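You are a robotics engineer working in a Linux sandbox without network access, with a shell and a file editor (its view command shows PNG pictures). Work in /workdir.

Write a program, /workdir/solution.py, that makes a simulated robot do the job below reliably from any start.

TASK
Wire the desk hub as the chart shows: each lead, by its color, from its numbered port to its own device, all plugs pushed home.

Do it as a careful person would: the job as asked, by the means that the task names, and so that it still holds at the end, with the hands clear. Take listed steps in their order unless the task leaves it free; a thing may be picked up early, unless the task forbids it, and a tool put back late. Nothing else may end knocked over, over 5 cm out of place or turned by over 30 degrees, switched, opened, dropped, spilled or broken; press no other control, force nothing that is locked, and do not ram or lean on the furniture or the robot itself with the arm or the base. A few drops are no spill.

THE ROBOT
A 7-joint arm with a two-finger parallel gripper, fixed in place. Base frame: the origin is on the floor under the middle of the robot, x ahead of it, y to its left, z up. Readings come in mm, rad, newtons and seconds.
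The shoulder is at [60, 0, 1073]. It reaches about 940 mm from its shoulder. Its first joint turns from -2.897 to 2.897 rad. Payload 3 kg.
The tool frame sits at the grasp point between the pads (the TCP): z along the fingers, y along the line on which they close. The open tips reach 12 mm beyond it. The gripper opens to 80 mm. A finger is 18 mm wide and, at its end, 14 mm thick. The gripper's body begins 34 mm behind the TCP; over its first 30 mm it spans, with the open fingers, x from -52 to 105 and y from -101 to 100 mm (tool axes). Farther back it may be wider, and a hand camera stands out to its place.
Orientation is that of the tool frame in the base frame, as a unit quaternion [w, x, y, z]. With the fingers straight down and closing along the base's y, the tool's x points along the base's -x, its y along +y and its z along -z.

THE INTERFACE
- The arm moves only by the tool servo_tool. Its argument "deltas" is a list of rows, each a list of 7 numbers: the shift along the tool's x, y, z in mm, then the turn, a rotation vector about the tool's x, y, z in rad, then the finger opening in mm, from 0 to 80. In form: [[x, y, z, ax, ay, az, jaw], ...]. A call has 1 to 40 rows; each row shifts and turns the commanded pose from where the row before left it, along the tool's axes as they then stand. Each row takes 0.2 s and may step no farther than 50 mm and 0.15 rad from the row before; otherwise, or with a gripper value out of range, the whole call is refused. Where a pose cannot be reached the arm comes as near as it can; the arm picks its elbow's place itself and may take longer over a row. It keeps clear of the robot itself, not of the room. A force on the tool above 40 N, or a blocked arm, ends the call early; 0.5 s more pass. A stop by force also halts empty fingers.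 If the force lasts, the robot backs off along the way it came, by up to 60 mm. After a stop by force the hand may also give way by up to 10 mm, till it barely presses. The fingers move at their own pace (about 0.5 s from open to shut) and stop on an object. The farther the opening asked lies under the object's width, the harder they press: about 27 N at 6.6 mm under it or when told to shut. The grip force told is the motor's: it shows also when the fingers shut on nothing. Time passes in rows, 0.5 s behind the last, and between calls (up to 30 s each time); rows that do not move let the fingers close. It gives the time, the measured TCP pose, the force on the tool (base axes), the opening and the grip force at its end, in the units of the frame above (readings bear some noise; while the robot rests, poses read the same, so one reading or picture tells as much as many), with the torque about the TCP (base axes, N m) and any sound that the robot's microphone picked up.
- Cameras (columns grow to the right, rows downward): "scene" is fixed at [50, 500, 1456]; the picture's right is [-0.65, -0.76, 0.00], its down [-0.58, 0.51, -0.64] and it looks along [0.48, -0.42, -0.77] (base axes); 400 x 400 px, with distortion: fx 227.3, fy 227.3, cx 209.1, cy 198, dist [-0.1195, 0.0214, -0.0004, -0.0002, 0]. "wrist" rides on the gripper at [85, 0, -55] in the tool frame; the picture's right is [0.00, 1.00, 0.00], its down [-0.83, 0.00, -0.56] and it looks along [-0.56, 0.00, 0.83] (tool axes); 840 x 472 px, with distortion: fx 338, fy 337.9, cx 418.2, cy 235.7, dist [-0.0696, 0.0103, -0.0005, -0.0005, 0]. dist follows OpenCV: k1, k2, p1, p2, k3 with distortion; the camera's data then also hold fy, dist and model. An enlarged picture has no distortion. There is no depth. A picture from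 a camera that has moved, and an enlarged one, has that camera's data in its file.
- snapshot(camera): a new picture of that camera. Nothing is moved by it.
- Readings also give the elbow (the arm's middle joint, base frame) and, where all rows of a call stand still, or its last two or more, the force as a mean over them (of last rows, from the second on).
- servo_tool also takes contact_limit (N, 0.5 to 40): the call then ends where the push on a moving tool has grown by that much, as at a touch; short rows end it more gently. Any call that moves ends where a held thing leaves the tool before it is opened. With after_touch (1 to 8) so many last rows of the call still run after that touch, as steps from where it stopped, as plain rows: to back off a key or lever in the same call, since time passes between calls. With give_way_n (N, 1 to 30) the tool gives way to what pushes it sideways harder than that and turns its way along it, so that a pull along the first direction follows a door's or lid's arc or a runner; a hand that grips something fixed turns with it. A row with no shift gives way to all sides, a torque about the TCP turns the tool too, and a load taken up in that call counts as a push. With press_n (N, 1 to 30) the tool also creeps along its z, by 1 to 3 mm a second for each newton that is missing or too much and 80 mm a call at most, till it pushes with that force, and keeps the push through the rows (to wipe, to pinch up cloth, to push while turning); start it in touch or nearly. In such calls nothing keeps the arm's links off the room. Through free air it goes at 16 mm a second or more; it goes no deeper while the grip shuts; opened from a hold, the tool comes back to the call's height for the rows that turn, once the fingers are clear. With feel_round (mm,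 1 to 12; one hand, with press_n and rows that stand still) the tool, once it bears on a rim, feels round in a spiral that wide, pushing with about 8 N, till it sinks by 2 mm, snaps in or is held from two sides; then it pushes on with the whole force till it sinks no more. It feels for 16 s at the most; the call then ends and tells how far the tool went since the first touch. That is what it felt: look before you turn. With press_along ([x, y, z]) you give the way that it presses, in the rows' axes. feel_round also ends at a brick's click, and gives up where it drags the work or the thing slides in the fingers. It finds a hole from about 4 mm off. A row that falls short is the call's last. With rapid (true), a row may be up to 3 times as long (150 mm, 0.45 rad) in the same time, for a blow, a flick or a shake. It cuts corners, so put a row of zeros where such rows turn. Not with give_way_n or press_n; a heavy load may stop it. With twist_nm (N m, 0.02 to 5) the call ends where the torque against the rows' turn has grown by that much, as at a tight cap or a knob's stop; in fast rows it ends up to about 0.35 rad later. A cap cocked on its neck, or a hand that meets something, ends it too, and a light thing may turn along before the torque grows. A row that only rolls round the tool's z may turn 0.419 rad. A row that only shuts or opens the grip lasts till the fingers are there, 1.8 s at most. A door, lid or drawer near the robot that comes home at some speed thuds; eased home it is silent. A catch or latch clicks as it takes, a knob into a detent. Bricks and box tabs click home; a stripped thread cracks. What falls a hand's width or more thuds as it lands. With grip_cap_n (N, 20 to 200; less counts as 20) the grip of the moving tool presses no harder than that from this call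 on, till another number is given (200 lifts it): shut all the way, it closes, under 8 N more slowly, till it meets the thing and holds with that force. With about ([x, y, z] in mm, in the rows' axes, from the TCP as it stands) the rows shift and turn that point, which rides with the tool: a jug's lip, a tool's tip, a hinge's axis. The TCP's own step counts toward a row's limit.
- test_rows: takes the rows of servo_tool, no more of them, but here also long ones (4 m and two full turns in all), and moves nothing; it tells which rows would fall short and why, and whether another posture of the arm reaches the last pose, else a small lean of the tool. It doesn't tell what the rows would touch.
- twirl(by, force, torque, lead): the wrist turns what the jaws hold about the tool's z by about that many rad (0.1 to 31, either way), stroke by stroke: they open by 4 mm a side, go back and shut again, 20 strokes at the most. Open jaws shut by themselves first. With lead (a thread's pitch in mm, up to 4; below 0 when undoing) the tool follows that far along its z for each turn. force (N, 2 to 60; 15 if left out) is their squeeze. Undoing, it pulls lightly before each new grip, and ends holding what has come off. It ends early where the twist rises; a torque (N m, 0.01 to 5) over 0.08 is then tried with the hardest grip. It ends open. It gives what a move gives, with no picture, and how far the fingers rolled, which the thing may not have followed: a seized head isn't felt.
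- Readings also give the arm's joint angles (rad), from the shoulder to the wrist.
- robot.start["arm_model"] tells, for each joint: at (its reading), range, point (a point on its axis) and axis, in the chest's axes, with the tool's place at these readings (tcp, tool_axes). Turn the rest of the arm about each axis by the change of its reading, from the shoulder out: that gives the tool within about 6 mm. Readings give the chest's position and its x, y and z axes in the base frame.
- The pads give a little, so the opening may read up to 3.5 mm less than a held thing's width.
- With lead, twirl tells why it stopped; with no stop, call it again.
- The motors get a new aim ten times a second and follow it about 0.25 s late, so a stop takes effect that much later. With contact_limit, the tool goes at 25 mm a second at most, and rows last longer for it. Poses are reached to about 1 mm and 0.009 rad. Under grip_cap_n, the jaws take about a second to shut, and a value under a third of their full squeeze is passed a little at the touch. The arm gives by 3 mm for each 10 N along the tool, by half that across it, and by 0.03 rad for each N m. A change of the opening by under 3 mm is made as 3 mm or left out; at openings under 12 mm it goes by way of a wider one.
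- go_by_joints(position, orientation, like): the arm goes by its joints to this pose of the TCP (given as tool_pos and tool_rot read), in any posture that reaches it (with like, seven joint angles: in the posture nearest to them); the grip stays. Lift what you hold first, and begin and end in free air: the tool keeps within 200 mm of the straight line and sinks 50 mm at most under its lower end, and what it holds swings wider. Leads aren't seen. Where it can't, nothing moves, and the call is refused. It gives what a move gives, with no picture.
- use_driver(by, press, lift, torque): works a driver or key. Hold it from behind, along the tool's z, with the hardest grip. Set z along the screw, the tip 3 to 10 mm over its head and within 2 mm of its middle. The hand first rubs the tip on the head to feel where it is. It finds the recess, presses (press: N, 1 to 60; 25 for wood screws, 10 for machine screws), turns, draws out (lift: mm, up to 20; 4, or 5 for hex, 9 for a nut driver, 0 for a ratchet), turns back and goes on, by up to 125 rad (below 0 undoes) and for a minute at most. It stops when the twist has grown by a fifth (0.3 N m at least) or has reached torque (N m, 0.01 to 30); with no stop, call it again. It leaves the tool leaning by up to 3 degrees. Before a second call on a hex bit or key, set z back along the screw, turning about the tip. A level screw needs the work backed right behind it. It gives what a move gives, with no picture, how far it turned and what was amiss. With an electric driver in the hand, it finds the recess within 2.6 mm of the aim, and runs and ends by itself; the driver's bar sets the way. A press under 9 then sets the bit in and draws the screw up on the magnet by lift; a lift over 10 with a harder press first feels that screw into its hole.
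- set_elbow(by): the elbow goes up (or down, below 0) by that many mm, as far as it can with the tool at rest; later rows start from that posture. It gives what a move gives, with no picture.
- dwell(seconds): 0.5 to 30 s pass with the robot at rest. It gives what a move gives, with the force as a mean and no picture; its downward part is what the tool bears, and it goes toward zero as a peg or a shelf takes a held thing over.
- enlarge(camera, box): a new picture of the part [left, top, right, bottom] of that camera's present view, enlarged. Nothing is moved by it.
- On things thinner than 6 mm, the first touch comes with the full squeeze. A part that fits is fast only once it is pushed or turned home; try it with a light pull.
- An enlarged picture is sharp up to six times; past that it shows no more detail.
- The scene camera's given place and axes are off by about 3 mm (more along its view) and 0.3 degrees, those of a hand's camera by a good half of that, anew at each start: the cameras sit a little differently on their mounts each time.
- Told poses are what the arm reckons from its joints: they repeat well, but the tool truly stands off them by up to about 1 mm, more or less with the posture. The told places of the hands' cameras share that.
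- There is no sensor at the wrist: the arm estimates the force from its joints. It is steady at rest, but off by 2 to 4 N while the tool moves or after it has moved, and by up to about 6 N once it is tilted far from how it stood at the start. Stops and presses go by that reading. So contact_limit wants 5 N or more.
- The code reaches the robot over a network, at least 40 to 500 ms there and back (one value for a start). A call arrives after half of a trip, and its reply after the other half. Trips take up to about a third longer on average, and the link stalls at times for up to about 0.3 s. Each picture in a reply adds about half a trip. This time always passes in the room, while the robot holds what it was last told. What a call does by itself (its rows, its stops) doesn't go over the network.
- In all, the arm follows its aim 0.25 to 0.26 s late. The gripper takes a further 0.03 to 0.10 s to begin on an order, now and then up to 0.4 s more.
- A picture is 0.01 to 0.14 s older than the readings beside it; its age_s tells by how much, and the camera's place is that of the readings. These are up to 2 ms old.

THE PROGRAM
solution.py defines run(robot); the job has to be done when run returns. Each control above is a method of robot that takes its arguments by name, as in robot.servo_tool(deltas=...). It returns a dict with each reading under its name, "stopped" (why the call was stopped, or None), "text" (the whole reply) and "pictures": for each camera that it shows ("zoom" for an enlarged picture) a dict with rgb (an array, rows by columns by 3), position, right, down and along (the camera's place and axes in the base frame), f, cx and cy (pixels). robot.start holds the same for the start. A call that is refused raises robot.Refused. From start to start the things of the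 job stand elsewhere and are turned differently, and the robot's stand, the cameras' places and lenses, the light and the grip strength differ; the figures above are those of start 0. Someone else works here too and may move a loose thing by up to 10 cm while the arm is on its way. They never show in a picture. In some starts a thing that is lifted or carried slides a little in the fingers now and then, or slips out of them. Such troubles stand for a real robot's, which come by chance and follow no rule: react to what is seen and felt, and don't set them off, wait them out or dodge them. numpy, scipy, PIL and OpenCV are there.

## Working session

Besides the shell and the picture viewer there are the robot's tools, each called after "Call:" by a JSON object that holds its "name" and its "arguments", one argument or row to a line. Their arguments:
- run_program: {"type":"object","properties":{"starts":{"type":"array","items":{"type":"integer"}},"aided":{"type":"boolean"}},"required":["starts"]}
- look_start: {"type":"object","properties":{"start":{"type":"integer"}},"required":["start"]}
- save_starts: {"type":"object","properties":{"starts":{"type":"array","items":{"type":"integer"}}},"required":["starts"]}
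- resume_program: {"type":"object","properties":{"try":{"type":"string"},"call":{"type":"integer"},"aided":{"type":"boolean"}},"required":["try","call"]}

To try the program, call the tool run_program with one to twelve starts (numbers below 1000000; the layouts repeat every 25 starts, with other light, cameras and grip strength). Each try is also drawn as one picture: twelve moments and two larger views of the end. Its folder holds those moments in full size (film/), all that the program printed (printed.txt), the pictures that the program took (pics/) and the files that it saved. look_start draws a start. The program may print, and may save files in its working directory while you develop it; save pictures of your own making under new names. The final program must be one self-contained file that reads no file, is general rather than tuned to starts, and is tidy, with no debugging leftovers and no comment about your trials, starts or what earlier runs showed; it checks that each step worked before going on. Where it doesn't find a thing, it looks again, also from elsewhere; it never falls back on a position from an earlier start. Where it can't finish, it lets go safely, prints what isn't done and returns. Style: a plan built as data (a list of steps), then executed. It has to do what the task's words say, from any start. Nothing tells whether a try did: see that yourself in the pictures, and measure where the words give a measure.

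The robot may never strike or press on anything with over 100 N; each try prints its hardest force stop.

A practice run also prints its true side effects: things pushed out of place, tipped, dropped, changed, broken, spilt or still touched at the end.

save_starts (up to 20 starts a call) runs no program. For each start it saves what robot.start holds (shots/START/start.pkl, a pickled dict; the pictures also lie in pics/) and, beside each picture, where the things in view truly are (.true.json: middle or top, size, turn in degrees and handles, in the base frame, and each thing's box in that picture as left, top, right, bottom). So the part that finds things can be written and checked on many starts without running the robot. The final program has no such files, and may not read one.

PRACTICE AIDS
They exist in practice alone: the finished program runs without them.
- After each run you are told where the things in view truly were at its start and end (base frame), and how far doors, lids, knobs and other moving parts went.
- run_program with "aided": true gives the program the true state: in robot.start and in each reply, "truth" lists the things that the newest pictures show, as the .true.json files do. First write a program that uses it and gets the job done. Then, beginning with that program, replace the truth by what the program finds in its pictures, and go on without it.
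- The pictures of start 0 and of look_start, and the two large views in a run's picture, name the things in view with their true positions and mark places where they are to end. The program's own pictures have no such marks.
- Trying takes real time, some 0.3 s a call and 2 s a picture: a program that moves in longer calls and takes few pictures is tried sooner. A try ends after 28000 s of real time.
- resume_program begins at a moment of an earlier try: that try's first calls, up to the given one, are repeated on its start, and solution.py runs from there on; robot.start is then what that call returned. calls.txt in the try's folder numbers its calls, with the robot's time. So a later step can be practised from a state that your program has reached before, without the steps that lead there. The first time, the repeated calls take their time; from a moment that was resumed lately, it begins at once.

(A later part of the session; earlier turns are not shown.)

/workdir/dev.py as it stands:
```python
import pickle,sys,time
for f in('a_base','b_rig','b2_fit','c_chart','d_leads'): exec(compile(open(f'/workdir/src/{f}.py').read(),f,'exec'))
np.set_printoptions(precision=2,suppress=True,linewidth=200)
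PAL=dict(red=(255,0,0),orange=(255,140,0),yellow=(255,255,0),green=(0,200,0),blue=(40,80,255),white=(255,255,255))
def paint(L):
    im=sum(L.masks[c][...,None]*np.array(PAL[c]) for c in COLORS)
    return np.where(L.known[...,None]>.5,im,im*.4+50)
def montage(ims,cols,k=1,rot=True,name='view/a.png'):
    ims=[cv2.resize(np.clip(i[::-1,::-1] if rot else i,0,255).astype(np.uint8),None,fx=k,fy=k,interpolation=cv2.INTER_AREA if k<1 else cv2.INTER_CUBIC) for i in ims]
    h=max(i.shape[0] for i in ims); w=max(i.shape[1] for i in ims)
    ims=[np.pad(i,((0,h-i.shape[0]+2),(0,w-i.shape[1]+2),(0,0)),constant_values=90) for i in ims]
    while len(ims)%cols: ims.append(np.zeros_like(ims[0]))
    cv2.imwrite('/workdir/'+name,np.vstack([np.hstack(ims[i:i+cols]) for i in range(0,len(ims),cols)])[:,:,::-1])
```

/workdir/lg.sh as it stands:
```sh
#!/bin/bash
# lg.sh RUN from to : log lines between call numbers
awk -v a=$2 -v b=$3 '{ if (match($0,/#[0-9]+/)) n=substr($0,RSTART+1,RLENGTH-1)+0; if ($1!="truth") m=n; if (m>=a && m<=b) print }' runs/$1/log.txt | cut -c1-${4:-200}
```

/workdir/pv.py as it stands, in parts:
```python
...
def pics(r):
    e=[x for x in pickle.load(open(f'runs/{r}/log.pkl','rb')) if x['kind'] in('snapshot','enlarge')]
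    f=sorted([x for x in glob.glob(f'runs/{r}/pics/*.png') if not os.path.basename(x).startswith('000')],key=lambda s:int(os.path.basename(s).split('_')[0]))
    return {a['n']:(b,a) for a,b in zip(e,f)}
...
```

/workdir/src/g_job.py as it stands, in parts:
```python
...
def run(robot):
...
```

View /workdir/view/a.png

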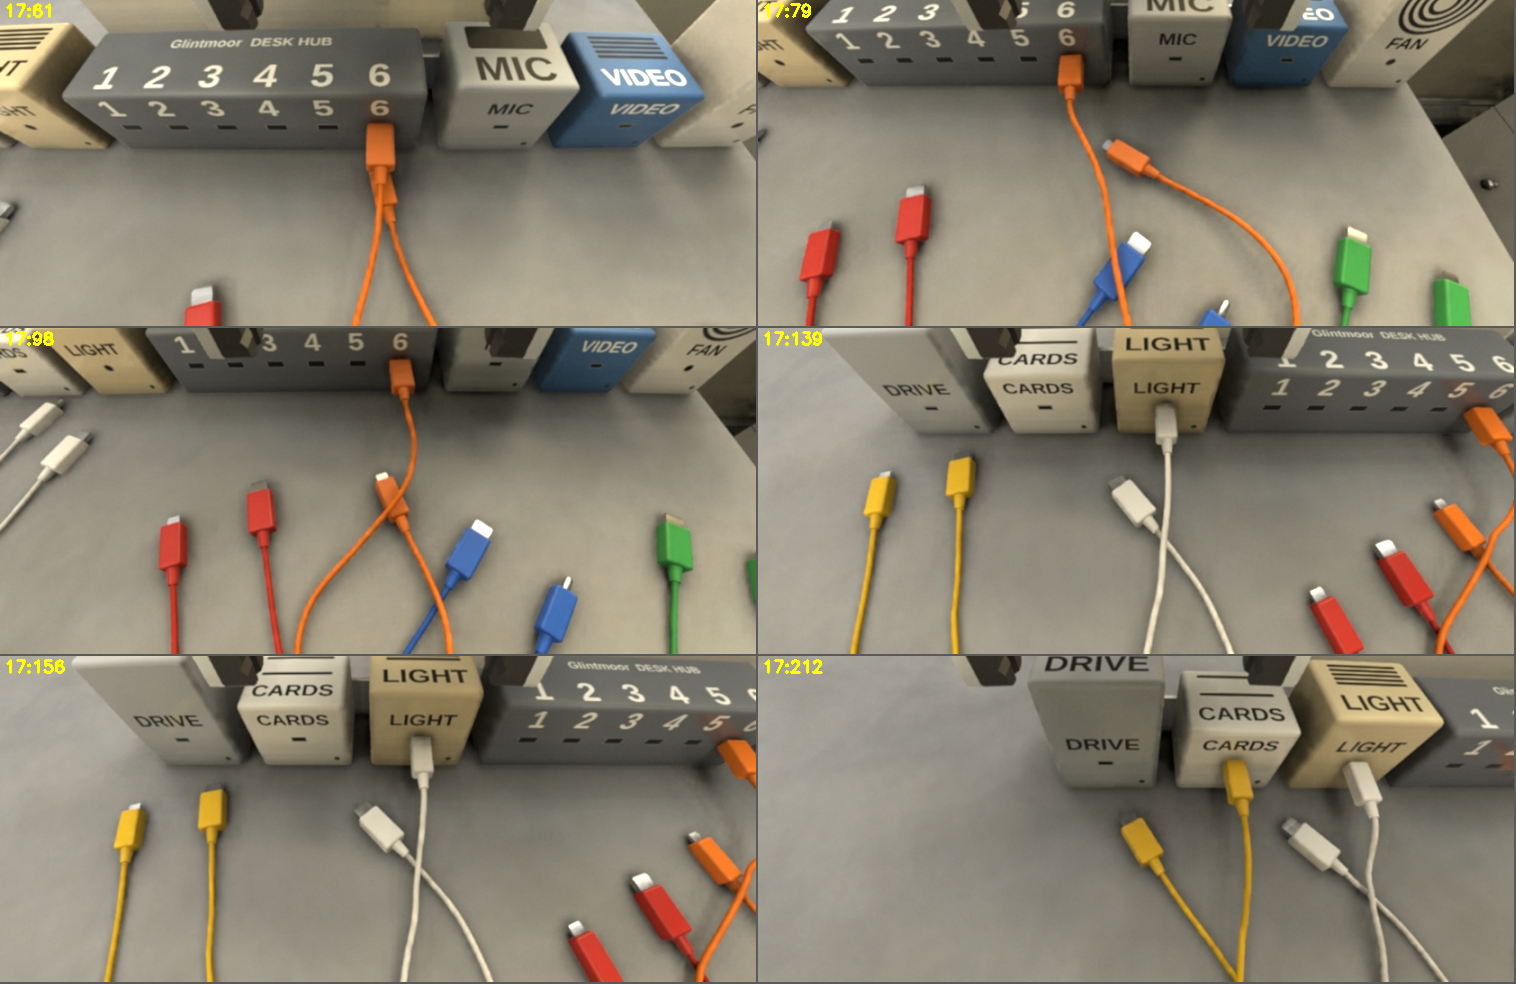

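```bash
cd /workdir && grep -n "make_plan" runs/010_start0/log.txt | cut -c1-400; grep "note_plugs" runs/010_start0/log.txt | head -6 | cut -c40-260; grep "> #.*connect" runs/010_start0/log.txt | head -20 | tr '\n' ' '; ./lg.sh 010_start0 205 240 190; python3 pv.py 010_start0 2 0.9 26 28 190 216 222 229
```

```text
17:  < #34 make_plan  -> [orange lead into port 6 orange lead into VIDEO yellow lead into CARDS yellow lead into port 3 red lead into port 1 red lead into DRIVE green lead into MIC green lead into port 4 blue lead into FAN blue lead into port 5 white lead into LIGHT white lead into port 2] 
2 v34] red] -> {wide:Plug(red [-72.1  23.    5.5]@-17 w16.0 m0.007 roll1 pitch-1) small:Plug(red [-54.   80.    5.6]@-18 w12.8 m0.006 roll-2 pitch-1)} 
2 v34] orange] -> {wide:Plug(orange [-24.6 -34.    5.7]@16 w16.8 m0.007 roll1 pitch0) small:Plug(orange [ -7.8 -91.7   5.7]@16 w14.3 m0.007 roll-2 pitch0)} 
2 v34] yellow] -> {small:Plug(yellow [-53.2 301.8   5.6]@-31 w13.5 m0.005 roll-3 pitch0) wide:Plug(yellow [-84.2 250.7   5.9]@-30 w16.6 m0.008 roll-0 pitch0)} 
2 v34] green] -> {wide:Plug(green [ -55.1 -292.6    5.6]@-36 w16.1 m0.004 roll-1 pitch-1) small:Plug(green [ -90.5 -340.8    5.5]@-36 w12.9 m0.004 roll3 pitch-1)} 
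2 v34] blue] -> {wide:Plug(blue [-108.7 -171.1    6. ]@-1 w16.1 m0.005 roll-1 pitch-1) small:Plug(blue [-108.9 -230.8    5.8]@-0 w13.3 m0.004 roll1 pitch-2)} 
2 v34] white] -> {wide:Plug(white [-122.8  132.7    6.1]@13 w15.9 m0.006 roll1 pitch-2) small:Plug(white [-136.9  191.1    6. ]@14 w12.5 m0.004 roll2 pitch-1)} 
> #34 connect [ orange lead into port 6] > #57 connect [ orange lead into VIDEO] > #75 connect [ orange lead into VIDEO] > #93 connect [ orange lead into VIDEO] > #109 connect [ yellow lead into CARDS] > #132 connect [ yellow lead into port 3] > #150 connect [ yellow lead into port 3] > #172 connect [ red lead into port 1] > #192 connect [ red lead into port 1] > #214 connect [ red lead into DRIVE] > #236 connect [ green lead into MIC] > #261 connect [ green lead into port 4] > #283 connect [ blue lead into FAN] > #305 connect [ blue lead into port 5] > #327 connect [ white lead into LIGHT] > #387 connect [ white lead into LIGHT] > #435 connect [ white lead into LIGHT] > #491 connect [ white lead into port 2] > #511 connect [ white lead into port 2] > #529 connect [ white lead into port 2]       #205 t255 servo p[-89.   85.2  62.4] F[ 0.9 -1.3  0.2] w16.3    
      #206 t257 servo p[-51.8  85.2  37.3] F[ 2.2 -1.3  1.5] w16.3    
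      #208 t258 servo p[-31.2  85.2  45.5] F[1.5 0.5 0.2] w16.3    
      #209 t260 servo p[-19.1  84.5  44.6] F[-14.3  -0.9   3.7] w16.3 {'contact_limit': 26} snap  
      #210 t261 servo p[-19.1  84.5  44.6] F[-11.2  -1.    2.9] w16.3    
  < #210 push_home  -> True 
  < #210 plug_in  -> True 
      #211 t263 servo p[-19.1  84.5  44.6] F[ 1.4 -0.3  0. ] w22.2    
      #212 t264 servo p[-23.7  85.3  74.3] F[ 2.8 -1.  -1.1] w22.2    
      #213 t266 servo p[-68.8  84.7 150.1] F[2.3 0.1 0.1] w22.2    
      #214 t267 servo p[-68.8  84.7 150.1] F[2.3 0.1 0.2] w79.6    
  < #214 connect  -> True 
> #214 connect [ red lead into DRIVE]
  < #220 note_plugs [[v216 v218 v220] red] -> {small:Plug(red [-54.4  79.8   6.8]@-18 w14.0 m0.057 roll2 pitch-1)} 
  < #220 locate  -> [Plug(red [-54.4  79.8   6.8]@-18 w14.0 m0.057 roll2 pitch-1) arr(2798, 3)] 
    truth #220 in plug axes [-15.1  -0.7  -2.1] dyaw -0.6 tilt 90
  < #220 choose_grip  -> Grip(Hold(b20.0 a10.3 t29.0 y0) o28 final) 
      #222 t275 servo p[-73.1  87.   81.3] F[ 2.3 -0.7  0.9] w27.9    
      #224 t277 servo p[-73.3  86.4  29.2] F[ 3.4 -1.8  2.6] w27.9    
      #225 t278 servo p[-73.3  86.7  15.9] F[ 3.4 -1.3  1.5] w27.9 {'contact_limit': 6}   
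      #226 t280 servo p[-73.2  86.8  15.7] F[ 3.5 -1.2  1.8] w13.2    
  < #226 take  -> Hold(b20.1 a10.2 t29.0 y0) 
  < #226 is_covered  -> False 
  > #226 plug_in [ red lead into DRIVE Hold(b20.1 a10.2 t29.0 y0)]
  < #226 seat_pose  -> [  0. 341.  36.]@-0 
      #227 t284 servo p[-85.2 269.2  60.2] F[ 2.9 -9.7  0.2] w13.2   stopped in row 17: the force on the tool passed its limit at 54 N (the readings are from after the stop); the  
      #228 t287 servo p[-53.5 343.1  39.5] F[3.9 0.4 1.6] w13.2  pop  
      #230 t288 servo p[-29.6 341.4  45.8] F[ 1.6 -1.1  0.1] w13.2    
      #231 t291 servo p[-20.7 340.6  46.1] F[-14.9  -4.    4.5] w13.2 {'contact_limit': 26} snap  
      #232 t291 servo p[-20.7 340.6  46.1] F[-9.4 -3.5  3.5] w13.2    
  < #232 push_home  -> True 
  < #232 plug_in  -> True 
      #233 t293 servo p[-20.7 340.6  46. ] F[ 2.3 -1.4  0.5] w19.1    
      #234 t294 servo p[-24.5 341.1  75.1] F[ 2.4 -2.   0.1] w19.1    
      #235 t295 servo p[-70.3 340.7 149.3] F[ 2.5 -1.8  0.6] w19.1    
      #236 t296 servo p[-70.2 340.7 149.6] F[ 2.5 -1.9  0.9] w80.1    
  < #236 connect  -> True 
> #236 connect [ green lead into MIC]
```

View /workdir/view/a.png

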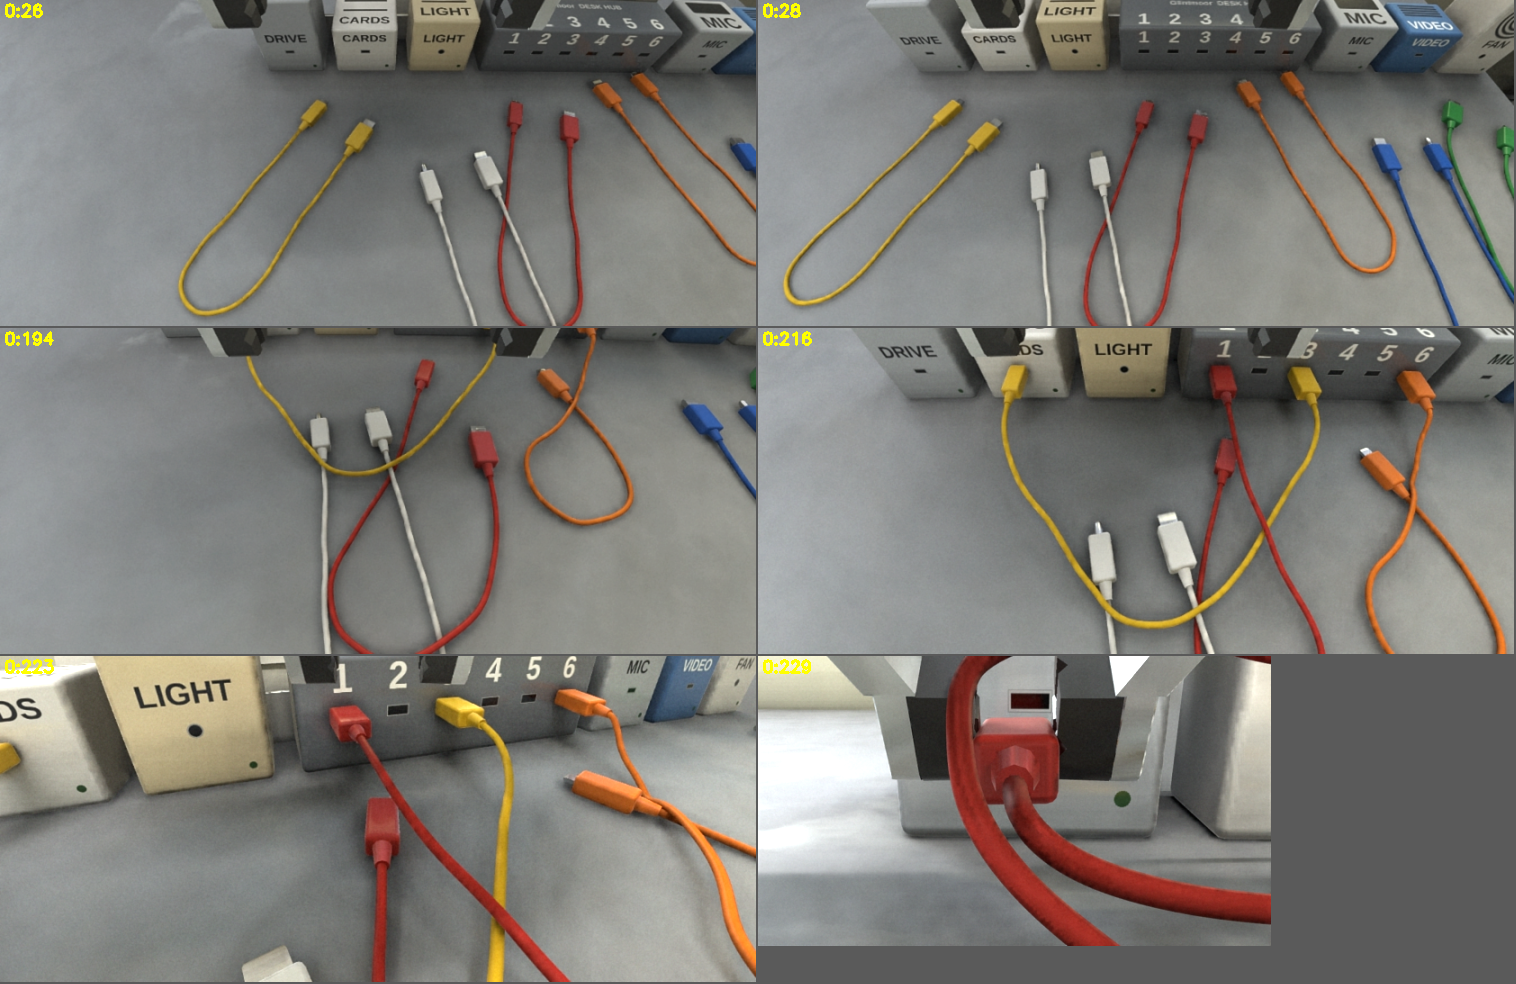

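```bash
cd /workdir && ./lg.sh 010_start17 358 446 150 | grep -v "w80\|w79\|is_covered\|locate" | cut -c1-150 | head -80; python3 pv.py 010_start17 2 0.9 30 362 386 405 424 429; pip list 2>/dev/null | head -40; which gcc g++ cc
```

```text
  < #358 connect  -> False 
> #358 connect [ green lead into MIC]
  < #365 note_plugs [[v361 v363 v365] green] -> {small:Plug(green [-157.7 -329.1    4.6]@-25 w13.0 m0.005 roll2 pitch-5) wide:Plug(green [-131.2 -275.
    truth #365 in plug axes [-17.   -0.1  -1.1] dyaw -1.0 tilt 90
  < #365 choose_grip  -> Grip(Hold(b24.0 a9.8 t20.0 y0) o28 final) 
      #367 t502 servo p[-179.7 -319.3   80.1] F[0.  2.1 1.1] w28.1    
      #369 t503 servo p[-179.2 -319.    29. ] F[-0.9  0.5  1.4] w28.1    
      #370 t505 servo p[-179.5 -319.1   15.3] F[-0.5  1.4  3.6] w28.1 {'contact_limit': 6}   
      #371 t506 servo p[-179.3 -319.2   15.2] F[-0.4  0.8  3. ] w13.3    
  < #371 take  -> Hold(b23.8 a9.7 t20.0 y0) 
  > #371 plug_in [ green lead into MIC Hold(b23.8 a9.7 t20.0 y0)]
  < #371 seat_pose  -> [   0. -165.   36.]@-0 
      #372 t510 servo p[ -94.2 -165.1   63.7] F[-1.6 -0.5 -0.2] w13.3    
      #373 t512 servo p[ -57.4 -164.7   38.1] F[-1.   1.1  1.3] w13.3    
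      #375 t513 servo p[ -33.7 -164.6   45.2] F[-1.8 -0.3  0.6] w13.3    
      #376 t514 servo p[ -33.5 -165.1   45.7] F[-1.7  2.1  1.5] w13.3    
      #377 t516 servo p[ -24.5 -165.6   45.8] F[-15.4   3.4   3.7] w13.2 {'contact_limit': 26} snap  
      #378 t517 servo p[ -24.5 -165.6   45.7] F[-11.9   2.7   2.9] w13.2    
  < #378 push_home  -> True 
  < #378 plug_in  -> True 
      #379 t519 servo p[ -24.5 -165.6   45.7] F[-0.9  1.1  1. ] w19.2    
      #380 t520 servo p[ -28.7 -164.7   76. ] F[1.1 0.1 0.5] w19.2    
      #381 t522 servo p[ -70.3 -164.9  149.2] F[0.7 0.1 1.5] w19.2    
  < #382 connect  -> True 
> #382 connect [ green lead into port 4]
  < #388 note_plugs [[v384 v386 v388] green] -> {wide:Plug(green [-132.3 -279.7    5.2]@-58 w15.5 m0.003 roll-2 pitch-1)} 
    truth #388 in plug axes [-15.4  -0.8  -0.5] dyaw -1.1 tilt 90
  < #388 choose_grip  -> Grip(Hold(b52.0 a8.5 t8.0 y0) o22 drag) 
      #391 t533 servo p[-159.8 -236.4   79.5] F[-0.2  1.4 -0.4] w21.8    
      #393 t534 servo p[-159.6 -235.2   27.6] F[0.3 1.4 2.4] w21.8    
      #394 t536 servo p[-160.1 -235.6   13.4] F[1.  0.3 1.9] w21.8 {'contact_limit': 6}   
      #395 t538 servo p[-160.1 -235.6   13.5] F[1.  0.4 1.8] w2.5    
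  < #395 take  -> Hold(b52.1 a8.0 t8.0 y0) 
  > #395 lay_down [ green lead into port 4 Hold(b52.1 a8.0 t8.0 y0) [-162.3 -319.7    5.5]@-17]
      #396 t540 servo p[-212.4 -303.7   26.2] F[-0.3  1.5  1.2] w2.5    
      #397 t542 servo p[-211.8 -303.7   13.4] F[ 0.3 -0.3  2. ] w2.5 {'contact_limit': 6}   
      #398 t543 servo p[-211.7 -303.7   13.6] F[ 0.5 -0.5  1.2] w13.7    
      #399 t545 servo p[-219.4 -304.    43.3] F[ 1.2 -0.1 -0.5] w13.7    
      #400 t546 servo p[-239.8 -304.1  149.9] F[1.1 0.4 0.5] w13.7    
  < #401 lay_down  -> None 
  < #401 connect  -> False 
> #401 connect [ green lead into port 4]
  < #407 note_plugs [[v403 v405 v407] green] -> {wide:Plug(green [-189.2 -341.9    7.7]@-75 w12.6 m0.007 roll5 pitch-1)} 
    truth #407 in plug axes [-15.7  -1.   -0. ] dyaw 3.4 tilt 90
  < #407 choose_grip  -> Grip(Hold(b44.0 a8.5 t8.0 y0) o22 drag) 
      #410 t560 servo p[-201.1 -298.7   79.4] F[-1.1  0.3  3.6] w21.9    
      #412 t561 servo p[-200.1 -299.1   27.9] F[-0.9 -0.1  2. ] w21.9    
      #413 t563 servo p[-200.  -299.3   13.7] F[-2.3 -0.9  1.8] w21.9 {'contact_limit': 6}   
      #414 t564 servo p[-200.  -299.3   13.8] F[-2.3 -0.9  1.9] w5.5    
  < #414 take  -> Hold(b44.0 a8.3 t8.0 y0) 
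  > #414 lay_down [ green lead into port 4 Hold(b44.0 a8.3 t8.0 y0) [-229.2 -311.9    5.5]@-27]
      #415 t568 servo p[-268.4 -291.5   27.5] F[-0.2  0.4  1.6] w5.5    
      #416 t569 servo p[-268.1 -292.1   14.1] F[-0.6  1.3  2.9] w5.5 {'contact_limit': 6}   
      #417 t570 servo p[-268.  -292.1   14.1] F[-0.7  1.4  3. ] w13.7    
      #418 t572 servo p[-276.5 -291.5   44.2] F[-0.6 -1.2  0.3] w13.5    
      #419 t573 servo p[-296.3 -291.5  150.2] F[-0.3  1.3 -0.3] w13.7    
  < #420 lay_down  -> None 
  < #420 connect  -> False 
> #420 connect [ green lead into port 4]
  < #426 note_plugs [[v422 v424 v426] green] -> {wide:Plug(green [-271.6 -327.6    7.8]@-101 w12.7 m0.009 roll5 pitch-0)} 
  < #432 note_plugs [[v428 v430 v432] green] -> {wide:Plug(green [-271.9 -327.3    7.9]@-101 w13.3 m0.012 roll6 pitch-0)} 
    truth #432 in plug axes [-14.5  -1.    0.1] dyaw 19.0 tilt 90
  < #432 choose_grip  -> Grip(Hold(b44.0 a8.5 t8.0 y0) o15 drag) 
      #435 t590 servo p[-264.3 -283.7   79.3] F[-1.6 -0.9  1.4] w15.4    
      #437 t592 servo p[-263.8 -283.3   27.6] F[ 0.1 -0.4  2.9] w15.4    
      #438 t594 servo p[-263.7 -284.    14.1] F[-2.4  0.1  0.8] w15.4 {'contact_limit': 6}   
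      #439 t595 servo p[-263.6 -284.    14.3] F[-2.3  0.   1. ] w5.4    
  < #439 take  -> Hold(b44.1 a8.8 t8.0 y0) 
  > #439 lay_down [ green lead into port 4 Hold(b44.1 a8.8 t8.0 y0) [-321.9 -297.3    5.5]@-53]
      #440 t598 servo p[-349.  -262.    28.5] F[-0.1  1.9  0.9] w5.4    
      #441 t600 servo p[-348.6 -262.4   14.7] F[-1.3  3.   2. ] w5.4 {'contact_limit': 6}   
      #442 t601 servo p[-348.7 -262.3   14.7] F[-1.   1.4  2.8] w14.4    
      #443 t602 servo p[-356.8 -261.5   44.8] F[-1.   1.3  0.2] w14.4    
      #444 t604 servo p[-377.1 -262.1  149.6] F[ 0.3 -1.4 -0.1] w14.4    
  < #445 lay_down  -> None 
  < #445 connect  -> False 
> #445 connect [ blue lead into port 5]which: no gcc in (/usr/local/sbin:/usr/local/bin:/usr/sbin:/usr/bin:/sbin:/bin)
which: no g++ in (/usr/local/sbin:/usr/local/bin:/usr/sbin:/usr/bin:/sbin:/bin)
which: no cc in (/usr/local/sbin:/usr/local/bin:/usr/sbin:/usr/bin:/sbin:/bin)
```

View /workdir/view/a.png

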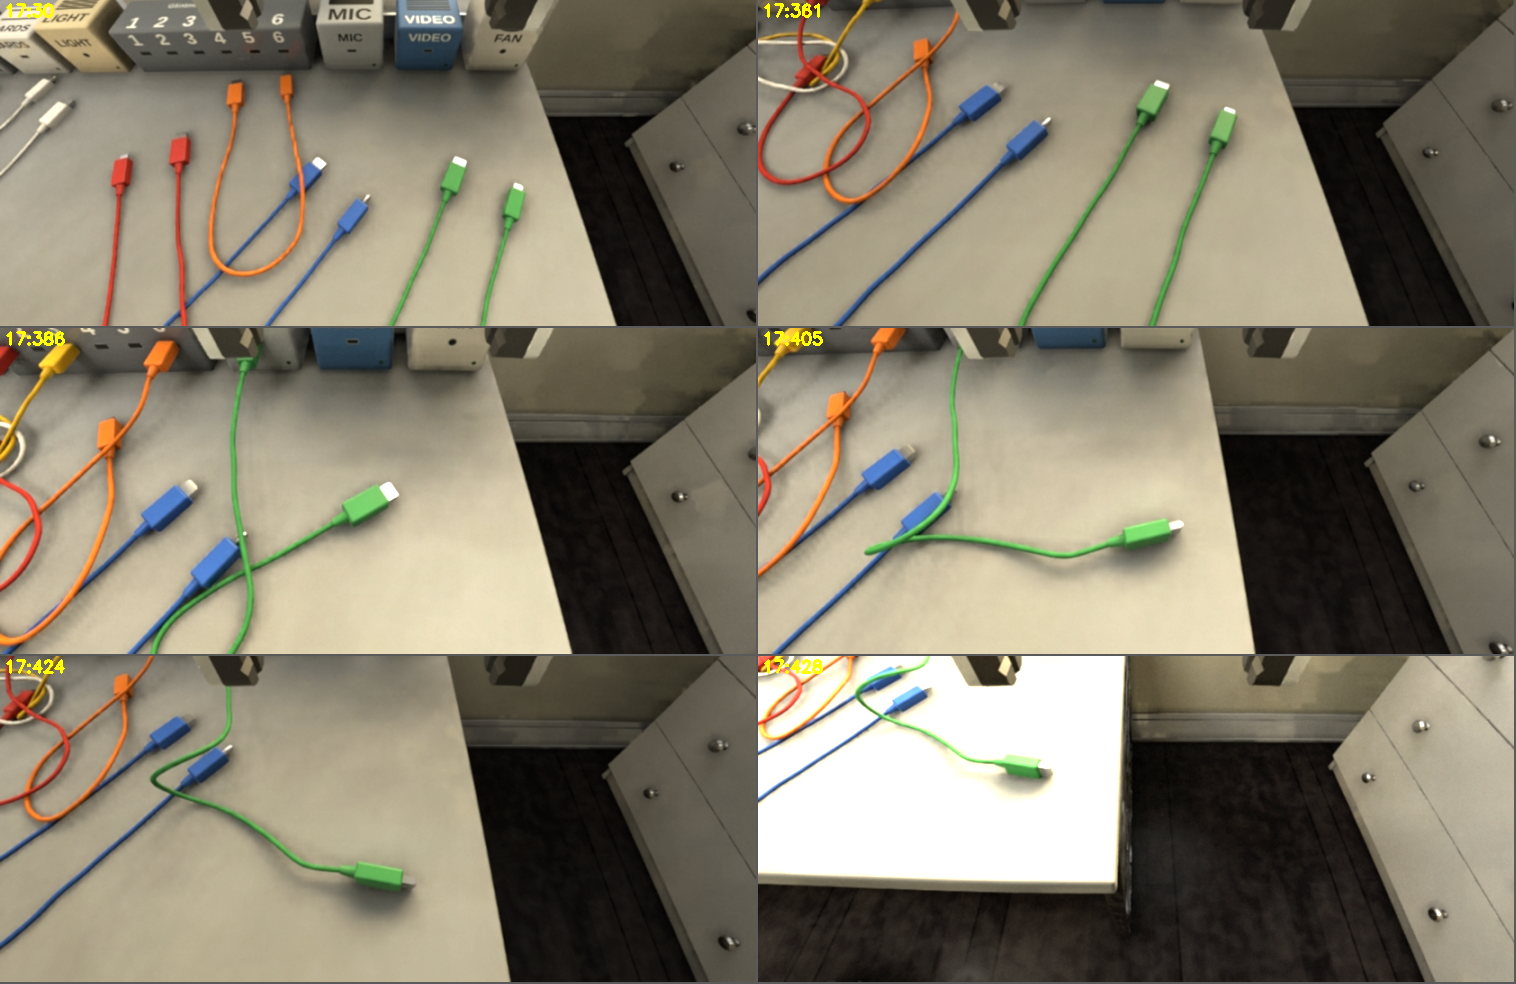

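```bash
cd /workdir && python3 - <<'E'
import json,glob
d=json.load(open(glob.glob('shots/0/pics/*scene.true.json')[0]))
print(type(d)); 
for t in (d if isinstance(d,list) else d.get('things',d))[:6]: print(t)
E
cat tab.py | head -30; cat src/b2_fit.py | head -30
python3 - <<'E'
import pickle,numpy as np,cv2
exec(open('/workdir/dev.py').read())
d=pickle.load(open('/workdir/runs/010_start17/log.pkl','rb'))
ims=[]
for e in d:
    if e['kind']=='locate' and e['n'] in (81,100,141,388,407,214,215,216,232,233,234):
        im=np.zeros((300,300,3),np.uint8)+60; p,R,w=e['plug']
        f=lambda q:(int(150-(q[1]-p[1])*1.1),int(130-(q[0]-p[0])*1.1))
        for q in e['clutter']: cv2.circle(im,f(q),1,(255,255,255),-1)
        cv2.polylines(im,[np.array([f(p+R@c) for c in ([0,w/2,0],[0,-w/2,0],[-29.5,-w/2,0],[-29.5,w/2,0])])],True,(255,0,0),1)
        cv2.putText(im,str(e['n']),(4,16),0,.5,(255,255,0),1); ims.append(im)
montage(ims,4,1,False)
E
```

```text
<class 'dict'>
{'name': 'red lead', 'centre': [448.0, 278.0, 743.0], 'corners': [[394.0, 224.0, 745.0], [547.0, 298.0, 745.0], [519.0, 351.0, 745.0], [372.0, 259.0, 744.0]], 'top_z': 745.0, 'box': [156, 214, 206, 240]}
{'name': 'red wide plug', 'centre': [567.0, 308.0, 745.0], 'size': [17.0, 11.0, 49.0], 'yaw': -63.0, 'tilt': 90, 'foot_top_z': [740.0, 751.0], 'box': [152, 209, 165, 215]}
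{'name': 'red small plug', 'centre': [538.0, 361.0, 745.0], 'size': [14.0, 11.0, 46.0], 'yaw': -63.0, 'tilt': 90, 'foot_top_z': [740.0, 751.0], 'box': [145, 221, 156, 228]}
{'name': 'yellow lead', 'centre': [272.0, 464.0, 742.0], 'corners': [[208.0, 427.0, 742.0], [374.0, 459.0, 745.0], [360.0, 517.0, 745.0], [193.0, 470.0, 742.0]], 'top_z': 745.0, 'box': [139, 273, 195, 323]}
{'name': 'yellow wide plug', 'centre': [396.0, 464.0, 745.0], 'size': [17.0, 11.0, 49.0], 'yaw': -76.0, 'tilt': 90, 'foot_top_z': [740.0, 751.0], 'box': [141, 264, 154, 275]}
{'name': 'yellow small plug', 'centre': [380.0, 522.0, 745.0], 'size': [14.0, 11.0, 46.0], 'yaw': -76.0, 'tilt': 90, 'foot_top_z': [740.0, 751.0], 'box': [129, 280, 141, 290]}
import json,numpy as np
names=set()
for s in range(30):
    T={}
    for c in('scene','wrist'):
        for t in json.load(open(f'shots/{s}/pics/000_{c}.true.json'))['things']:
            T[t['name']]=t; names.add(t['name'])
    out=[]
    for col in 'yellow white red orange blue green'.split():
        for k in('wide','small'):
            t=T.get(f'{col} {k} plug')
            if t: out.append(f"{col[0]}{k[0]}({t['centre'][0]:.0f},{t['centre'][1]:.0f},{t['centre'][2]:.0f}|{t.get('yaw',0):.0f},{t.get('tilt')})")
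    print(s,' '.join(out))
print(names)
for n,t in T.items():
    if 'plug' in n: print(n,t['size'])


def socket_centre(socket):
    return np.array([0.0, socket.y, SOCKET_Z])


def search_rig(views):
    """The shift and turn of the rig frame that puts the most sockets on dark spots, and how dark."""
    inner = grid([0], [-0.25, 0, 0.25], [0]).reshape(-1, 3)
    ring = np.array([[0, -1, 0], [0, 1, 0], [0, 0, -1], [0, 0, 1]], float)
    shifts = grid(np.arange(-10, 10.1), np.arange(-12, 12.1), [0]).reshape(-1, 3)
    yaws = np.radians(np.arange(-5, 5.01, 0.15))
    scores = np.zeros((len(yaws), len(shifts)))
    grays = [view.log_gray(1.0) for view in views]
    for socket in SOCKETS:
        centre, size = socket_centre(socket), np.array([0, *socket.size])
        nearest = np.argmin([np.linalg.norm(view.pose.p - centre) for view in views])
        probes = centre + np.vstack([inner * size, ring * (size / 2 + 4)])
        turned = np.array([level_pose([0, 0, 0], yaw).apply(probes) for yaw in yaws])
        values = views[nearest].sample(turned[:, None] + shifts[:, None], grays[nearest])
        scores += np.clip(values[..., 3:].min(-1) - values[..., :3].mean(-1), 0, 0.4) / len(SOCKETS)
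    i, j = np.unravel_index(scores.argmax(), scores.shape)
    return level_pose(shifts[j], yaws[i]), scores[i, j]


def sight_socket(view, socket, reach=5.0):
    """The pixel of a socket's middle, or None where no dark opening shows near its place."""
    cell, size = 0.25, np.array(socket.size)
    axes = [np.arange(-round(half / cell), round(half / cell) + 1) * cell for half in size / 2 + 3 + reach]
    points = socket_centre(socket) + grid([0], *axes)[0]
```

View /workdir/view/a.png

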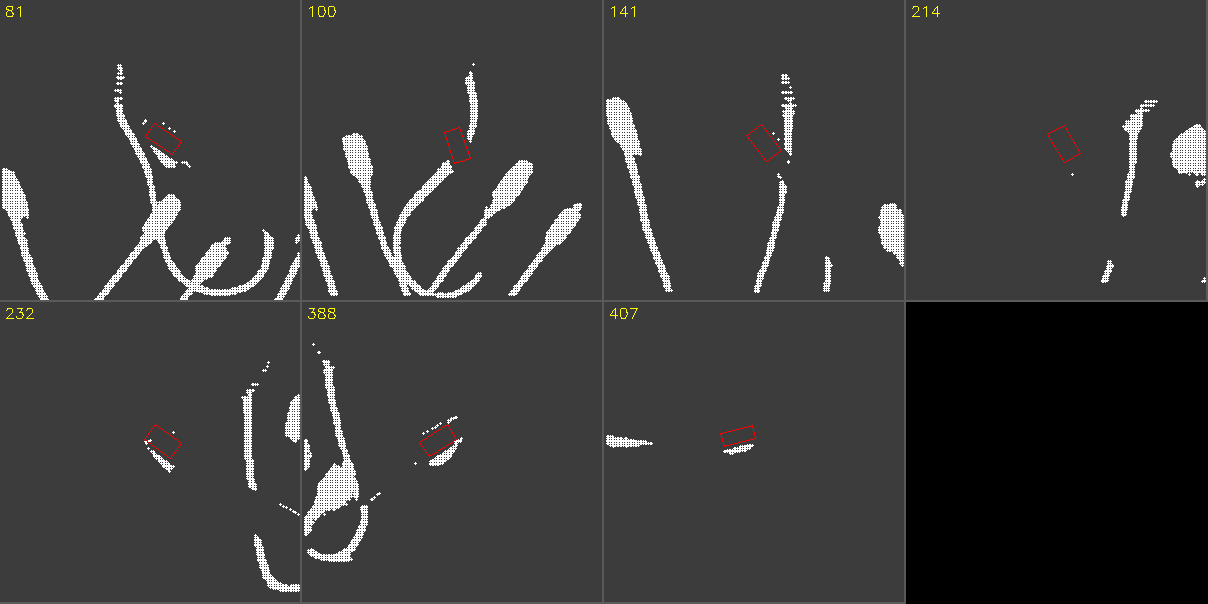

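```bash
cd /workdir && python3 - <<'E'
import pv,subprocess
a=[]
for s in (0,17):
    P=pv.pics(f'010_start{s}')
    for n,(f,e) in P.items():
        if e['kind']=='enlarge': a.append(f'{s}:{n}'); print(s,n,e['ctx']['color'],e['ctx']['socket'],[round(float(v),1) for v in e['ctx']['hold']],end=' | ')
subprocess.run(['python3','pv.py','010_start0','4','0.66']+a[:20])
E
sed -n 26,60p src/b2_fit.py
```

```text
0 50 orange port 6 [20.0, 9.3, 20.0] | 0 125 yellow CARDS [20.4, 10.2, 20.0] | 0 165 yellow port 3 [20.0, 9.7, 20.0] | 0 207 red port 1 [19.3, 9.1, 20.0] | 0 229 red DRIVE [20.1, 10.2, 29.0] | 0 253 green MIC [20.0, 9.8, 20.0] | 0 276 green port 4 [19.3, 9.5, 20.0] | 0 298 blue FAN [26.6, 10.8, 29.0] | 0 320 blue port 5 [19.8, 10.4, 20.0] | 0 579 orange VIDEO [17.4, 8.6, 12.0] | 17 48 orange port 6 [20.0, 9.6, 20.0] | 17 128 white LIGHT [20.3, 10.8, 29.0] | 17 201 yellow CARDS [19.6, 10.2, 20.0] | 17 260 yellow port 3 [16.9, 9.4, 12.0] | 17 306 red port 1 [17.1, 10.2, 20.0] | 17 374 green MIC [23.8, 9.7, 20.0] | 17 460 blue port 5 [19.4, 9.7, 20.0] | 17 483 blue FAN [27.2, 10.6, 29.0] | 17 596 white port 2 [20.9, 9.0, 20.0] | 17 902 red DRIVE [17.1, 10.3, 29.0] | def sight_socket(view, socket, reach=5.0):
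    """The pixel of a socket's middle, or None where no dark opening shows near its place."""
    cell, size = 0.25, np.array(socket.size)
    axes = [np.arange(-round(half / cell), round(half / cell) + 1) * cell for half in size / 2 + 3 + reach]
    points = socket_centre(socket) + grid([0], *axes)[0]
    pixels = view.project(points)
    if not view.clear(pixels).all() or abs(view.pose.p[1] - socket.y) > -1.1 * view.pose.p[0]:
        return None
    pad = round(reach / cell)
    offsets = np.abs(grid(axes[0][pad:-pad], axes[1][pad:-pad]))
    template = 1 / (1 + np.exp(-2 * (offsets - size / 2).max(-1)))
    match = cv2.matchTemplate(sample(view.log_gray(), pixels), template.astype(np.float32), cv2.TM_CCOEFF_NORMED)
    if match.max() < 0.6:
        return None
    middle = np.array(ndimage.center_of_mass(np.maximum(match - match.max() + 0.03, 0))) * cell - reach
    return view.project(socket_centre(socket) + [0, *middle]) if np.abs(middle).max() < reach - 0.5 else None


def fit_rig(views, rig, mount):
    """Refine the rig's pose and the camera's seat on the hand from sockets seen in base-frame views."""
    sightings = [(view, socket, sight_socket(view.moved(rig, mount), socket)) for view in views for socket in SOCKETS]
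    sightings = [sighting for sighting in sightings if sighting[2] is not None]

    def poses(values):
        return rig @ level_pose(values[:3], values[3]), small_pose(values[4:])

    def residuals(values):
        frame, seat = poses(values)
        misses = [view.moved(frame, seat).project(socket_centre(socket)) - pixel for view, socket, pixel in sightings]
        priors = np.r_[frame.p[2] - DESK_Z, values[4:] / MOUNT_SPREAD]
        return np.r_[np.ravel(misses) / 0.5, priors]

    fit = least_squares(residuals, np.zeros(10), x_scale=[1, 1, 1, 0.003, *MOUNT_SPREAD], loss="soft_l1", f_scale=2)
    return *poses(fit.x), {socket for _, socket, _ in sightings}
```

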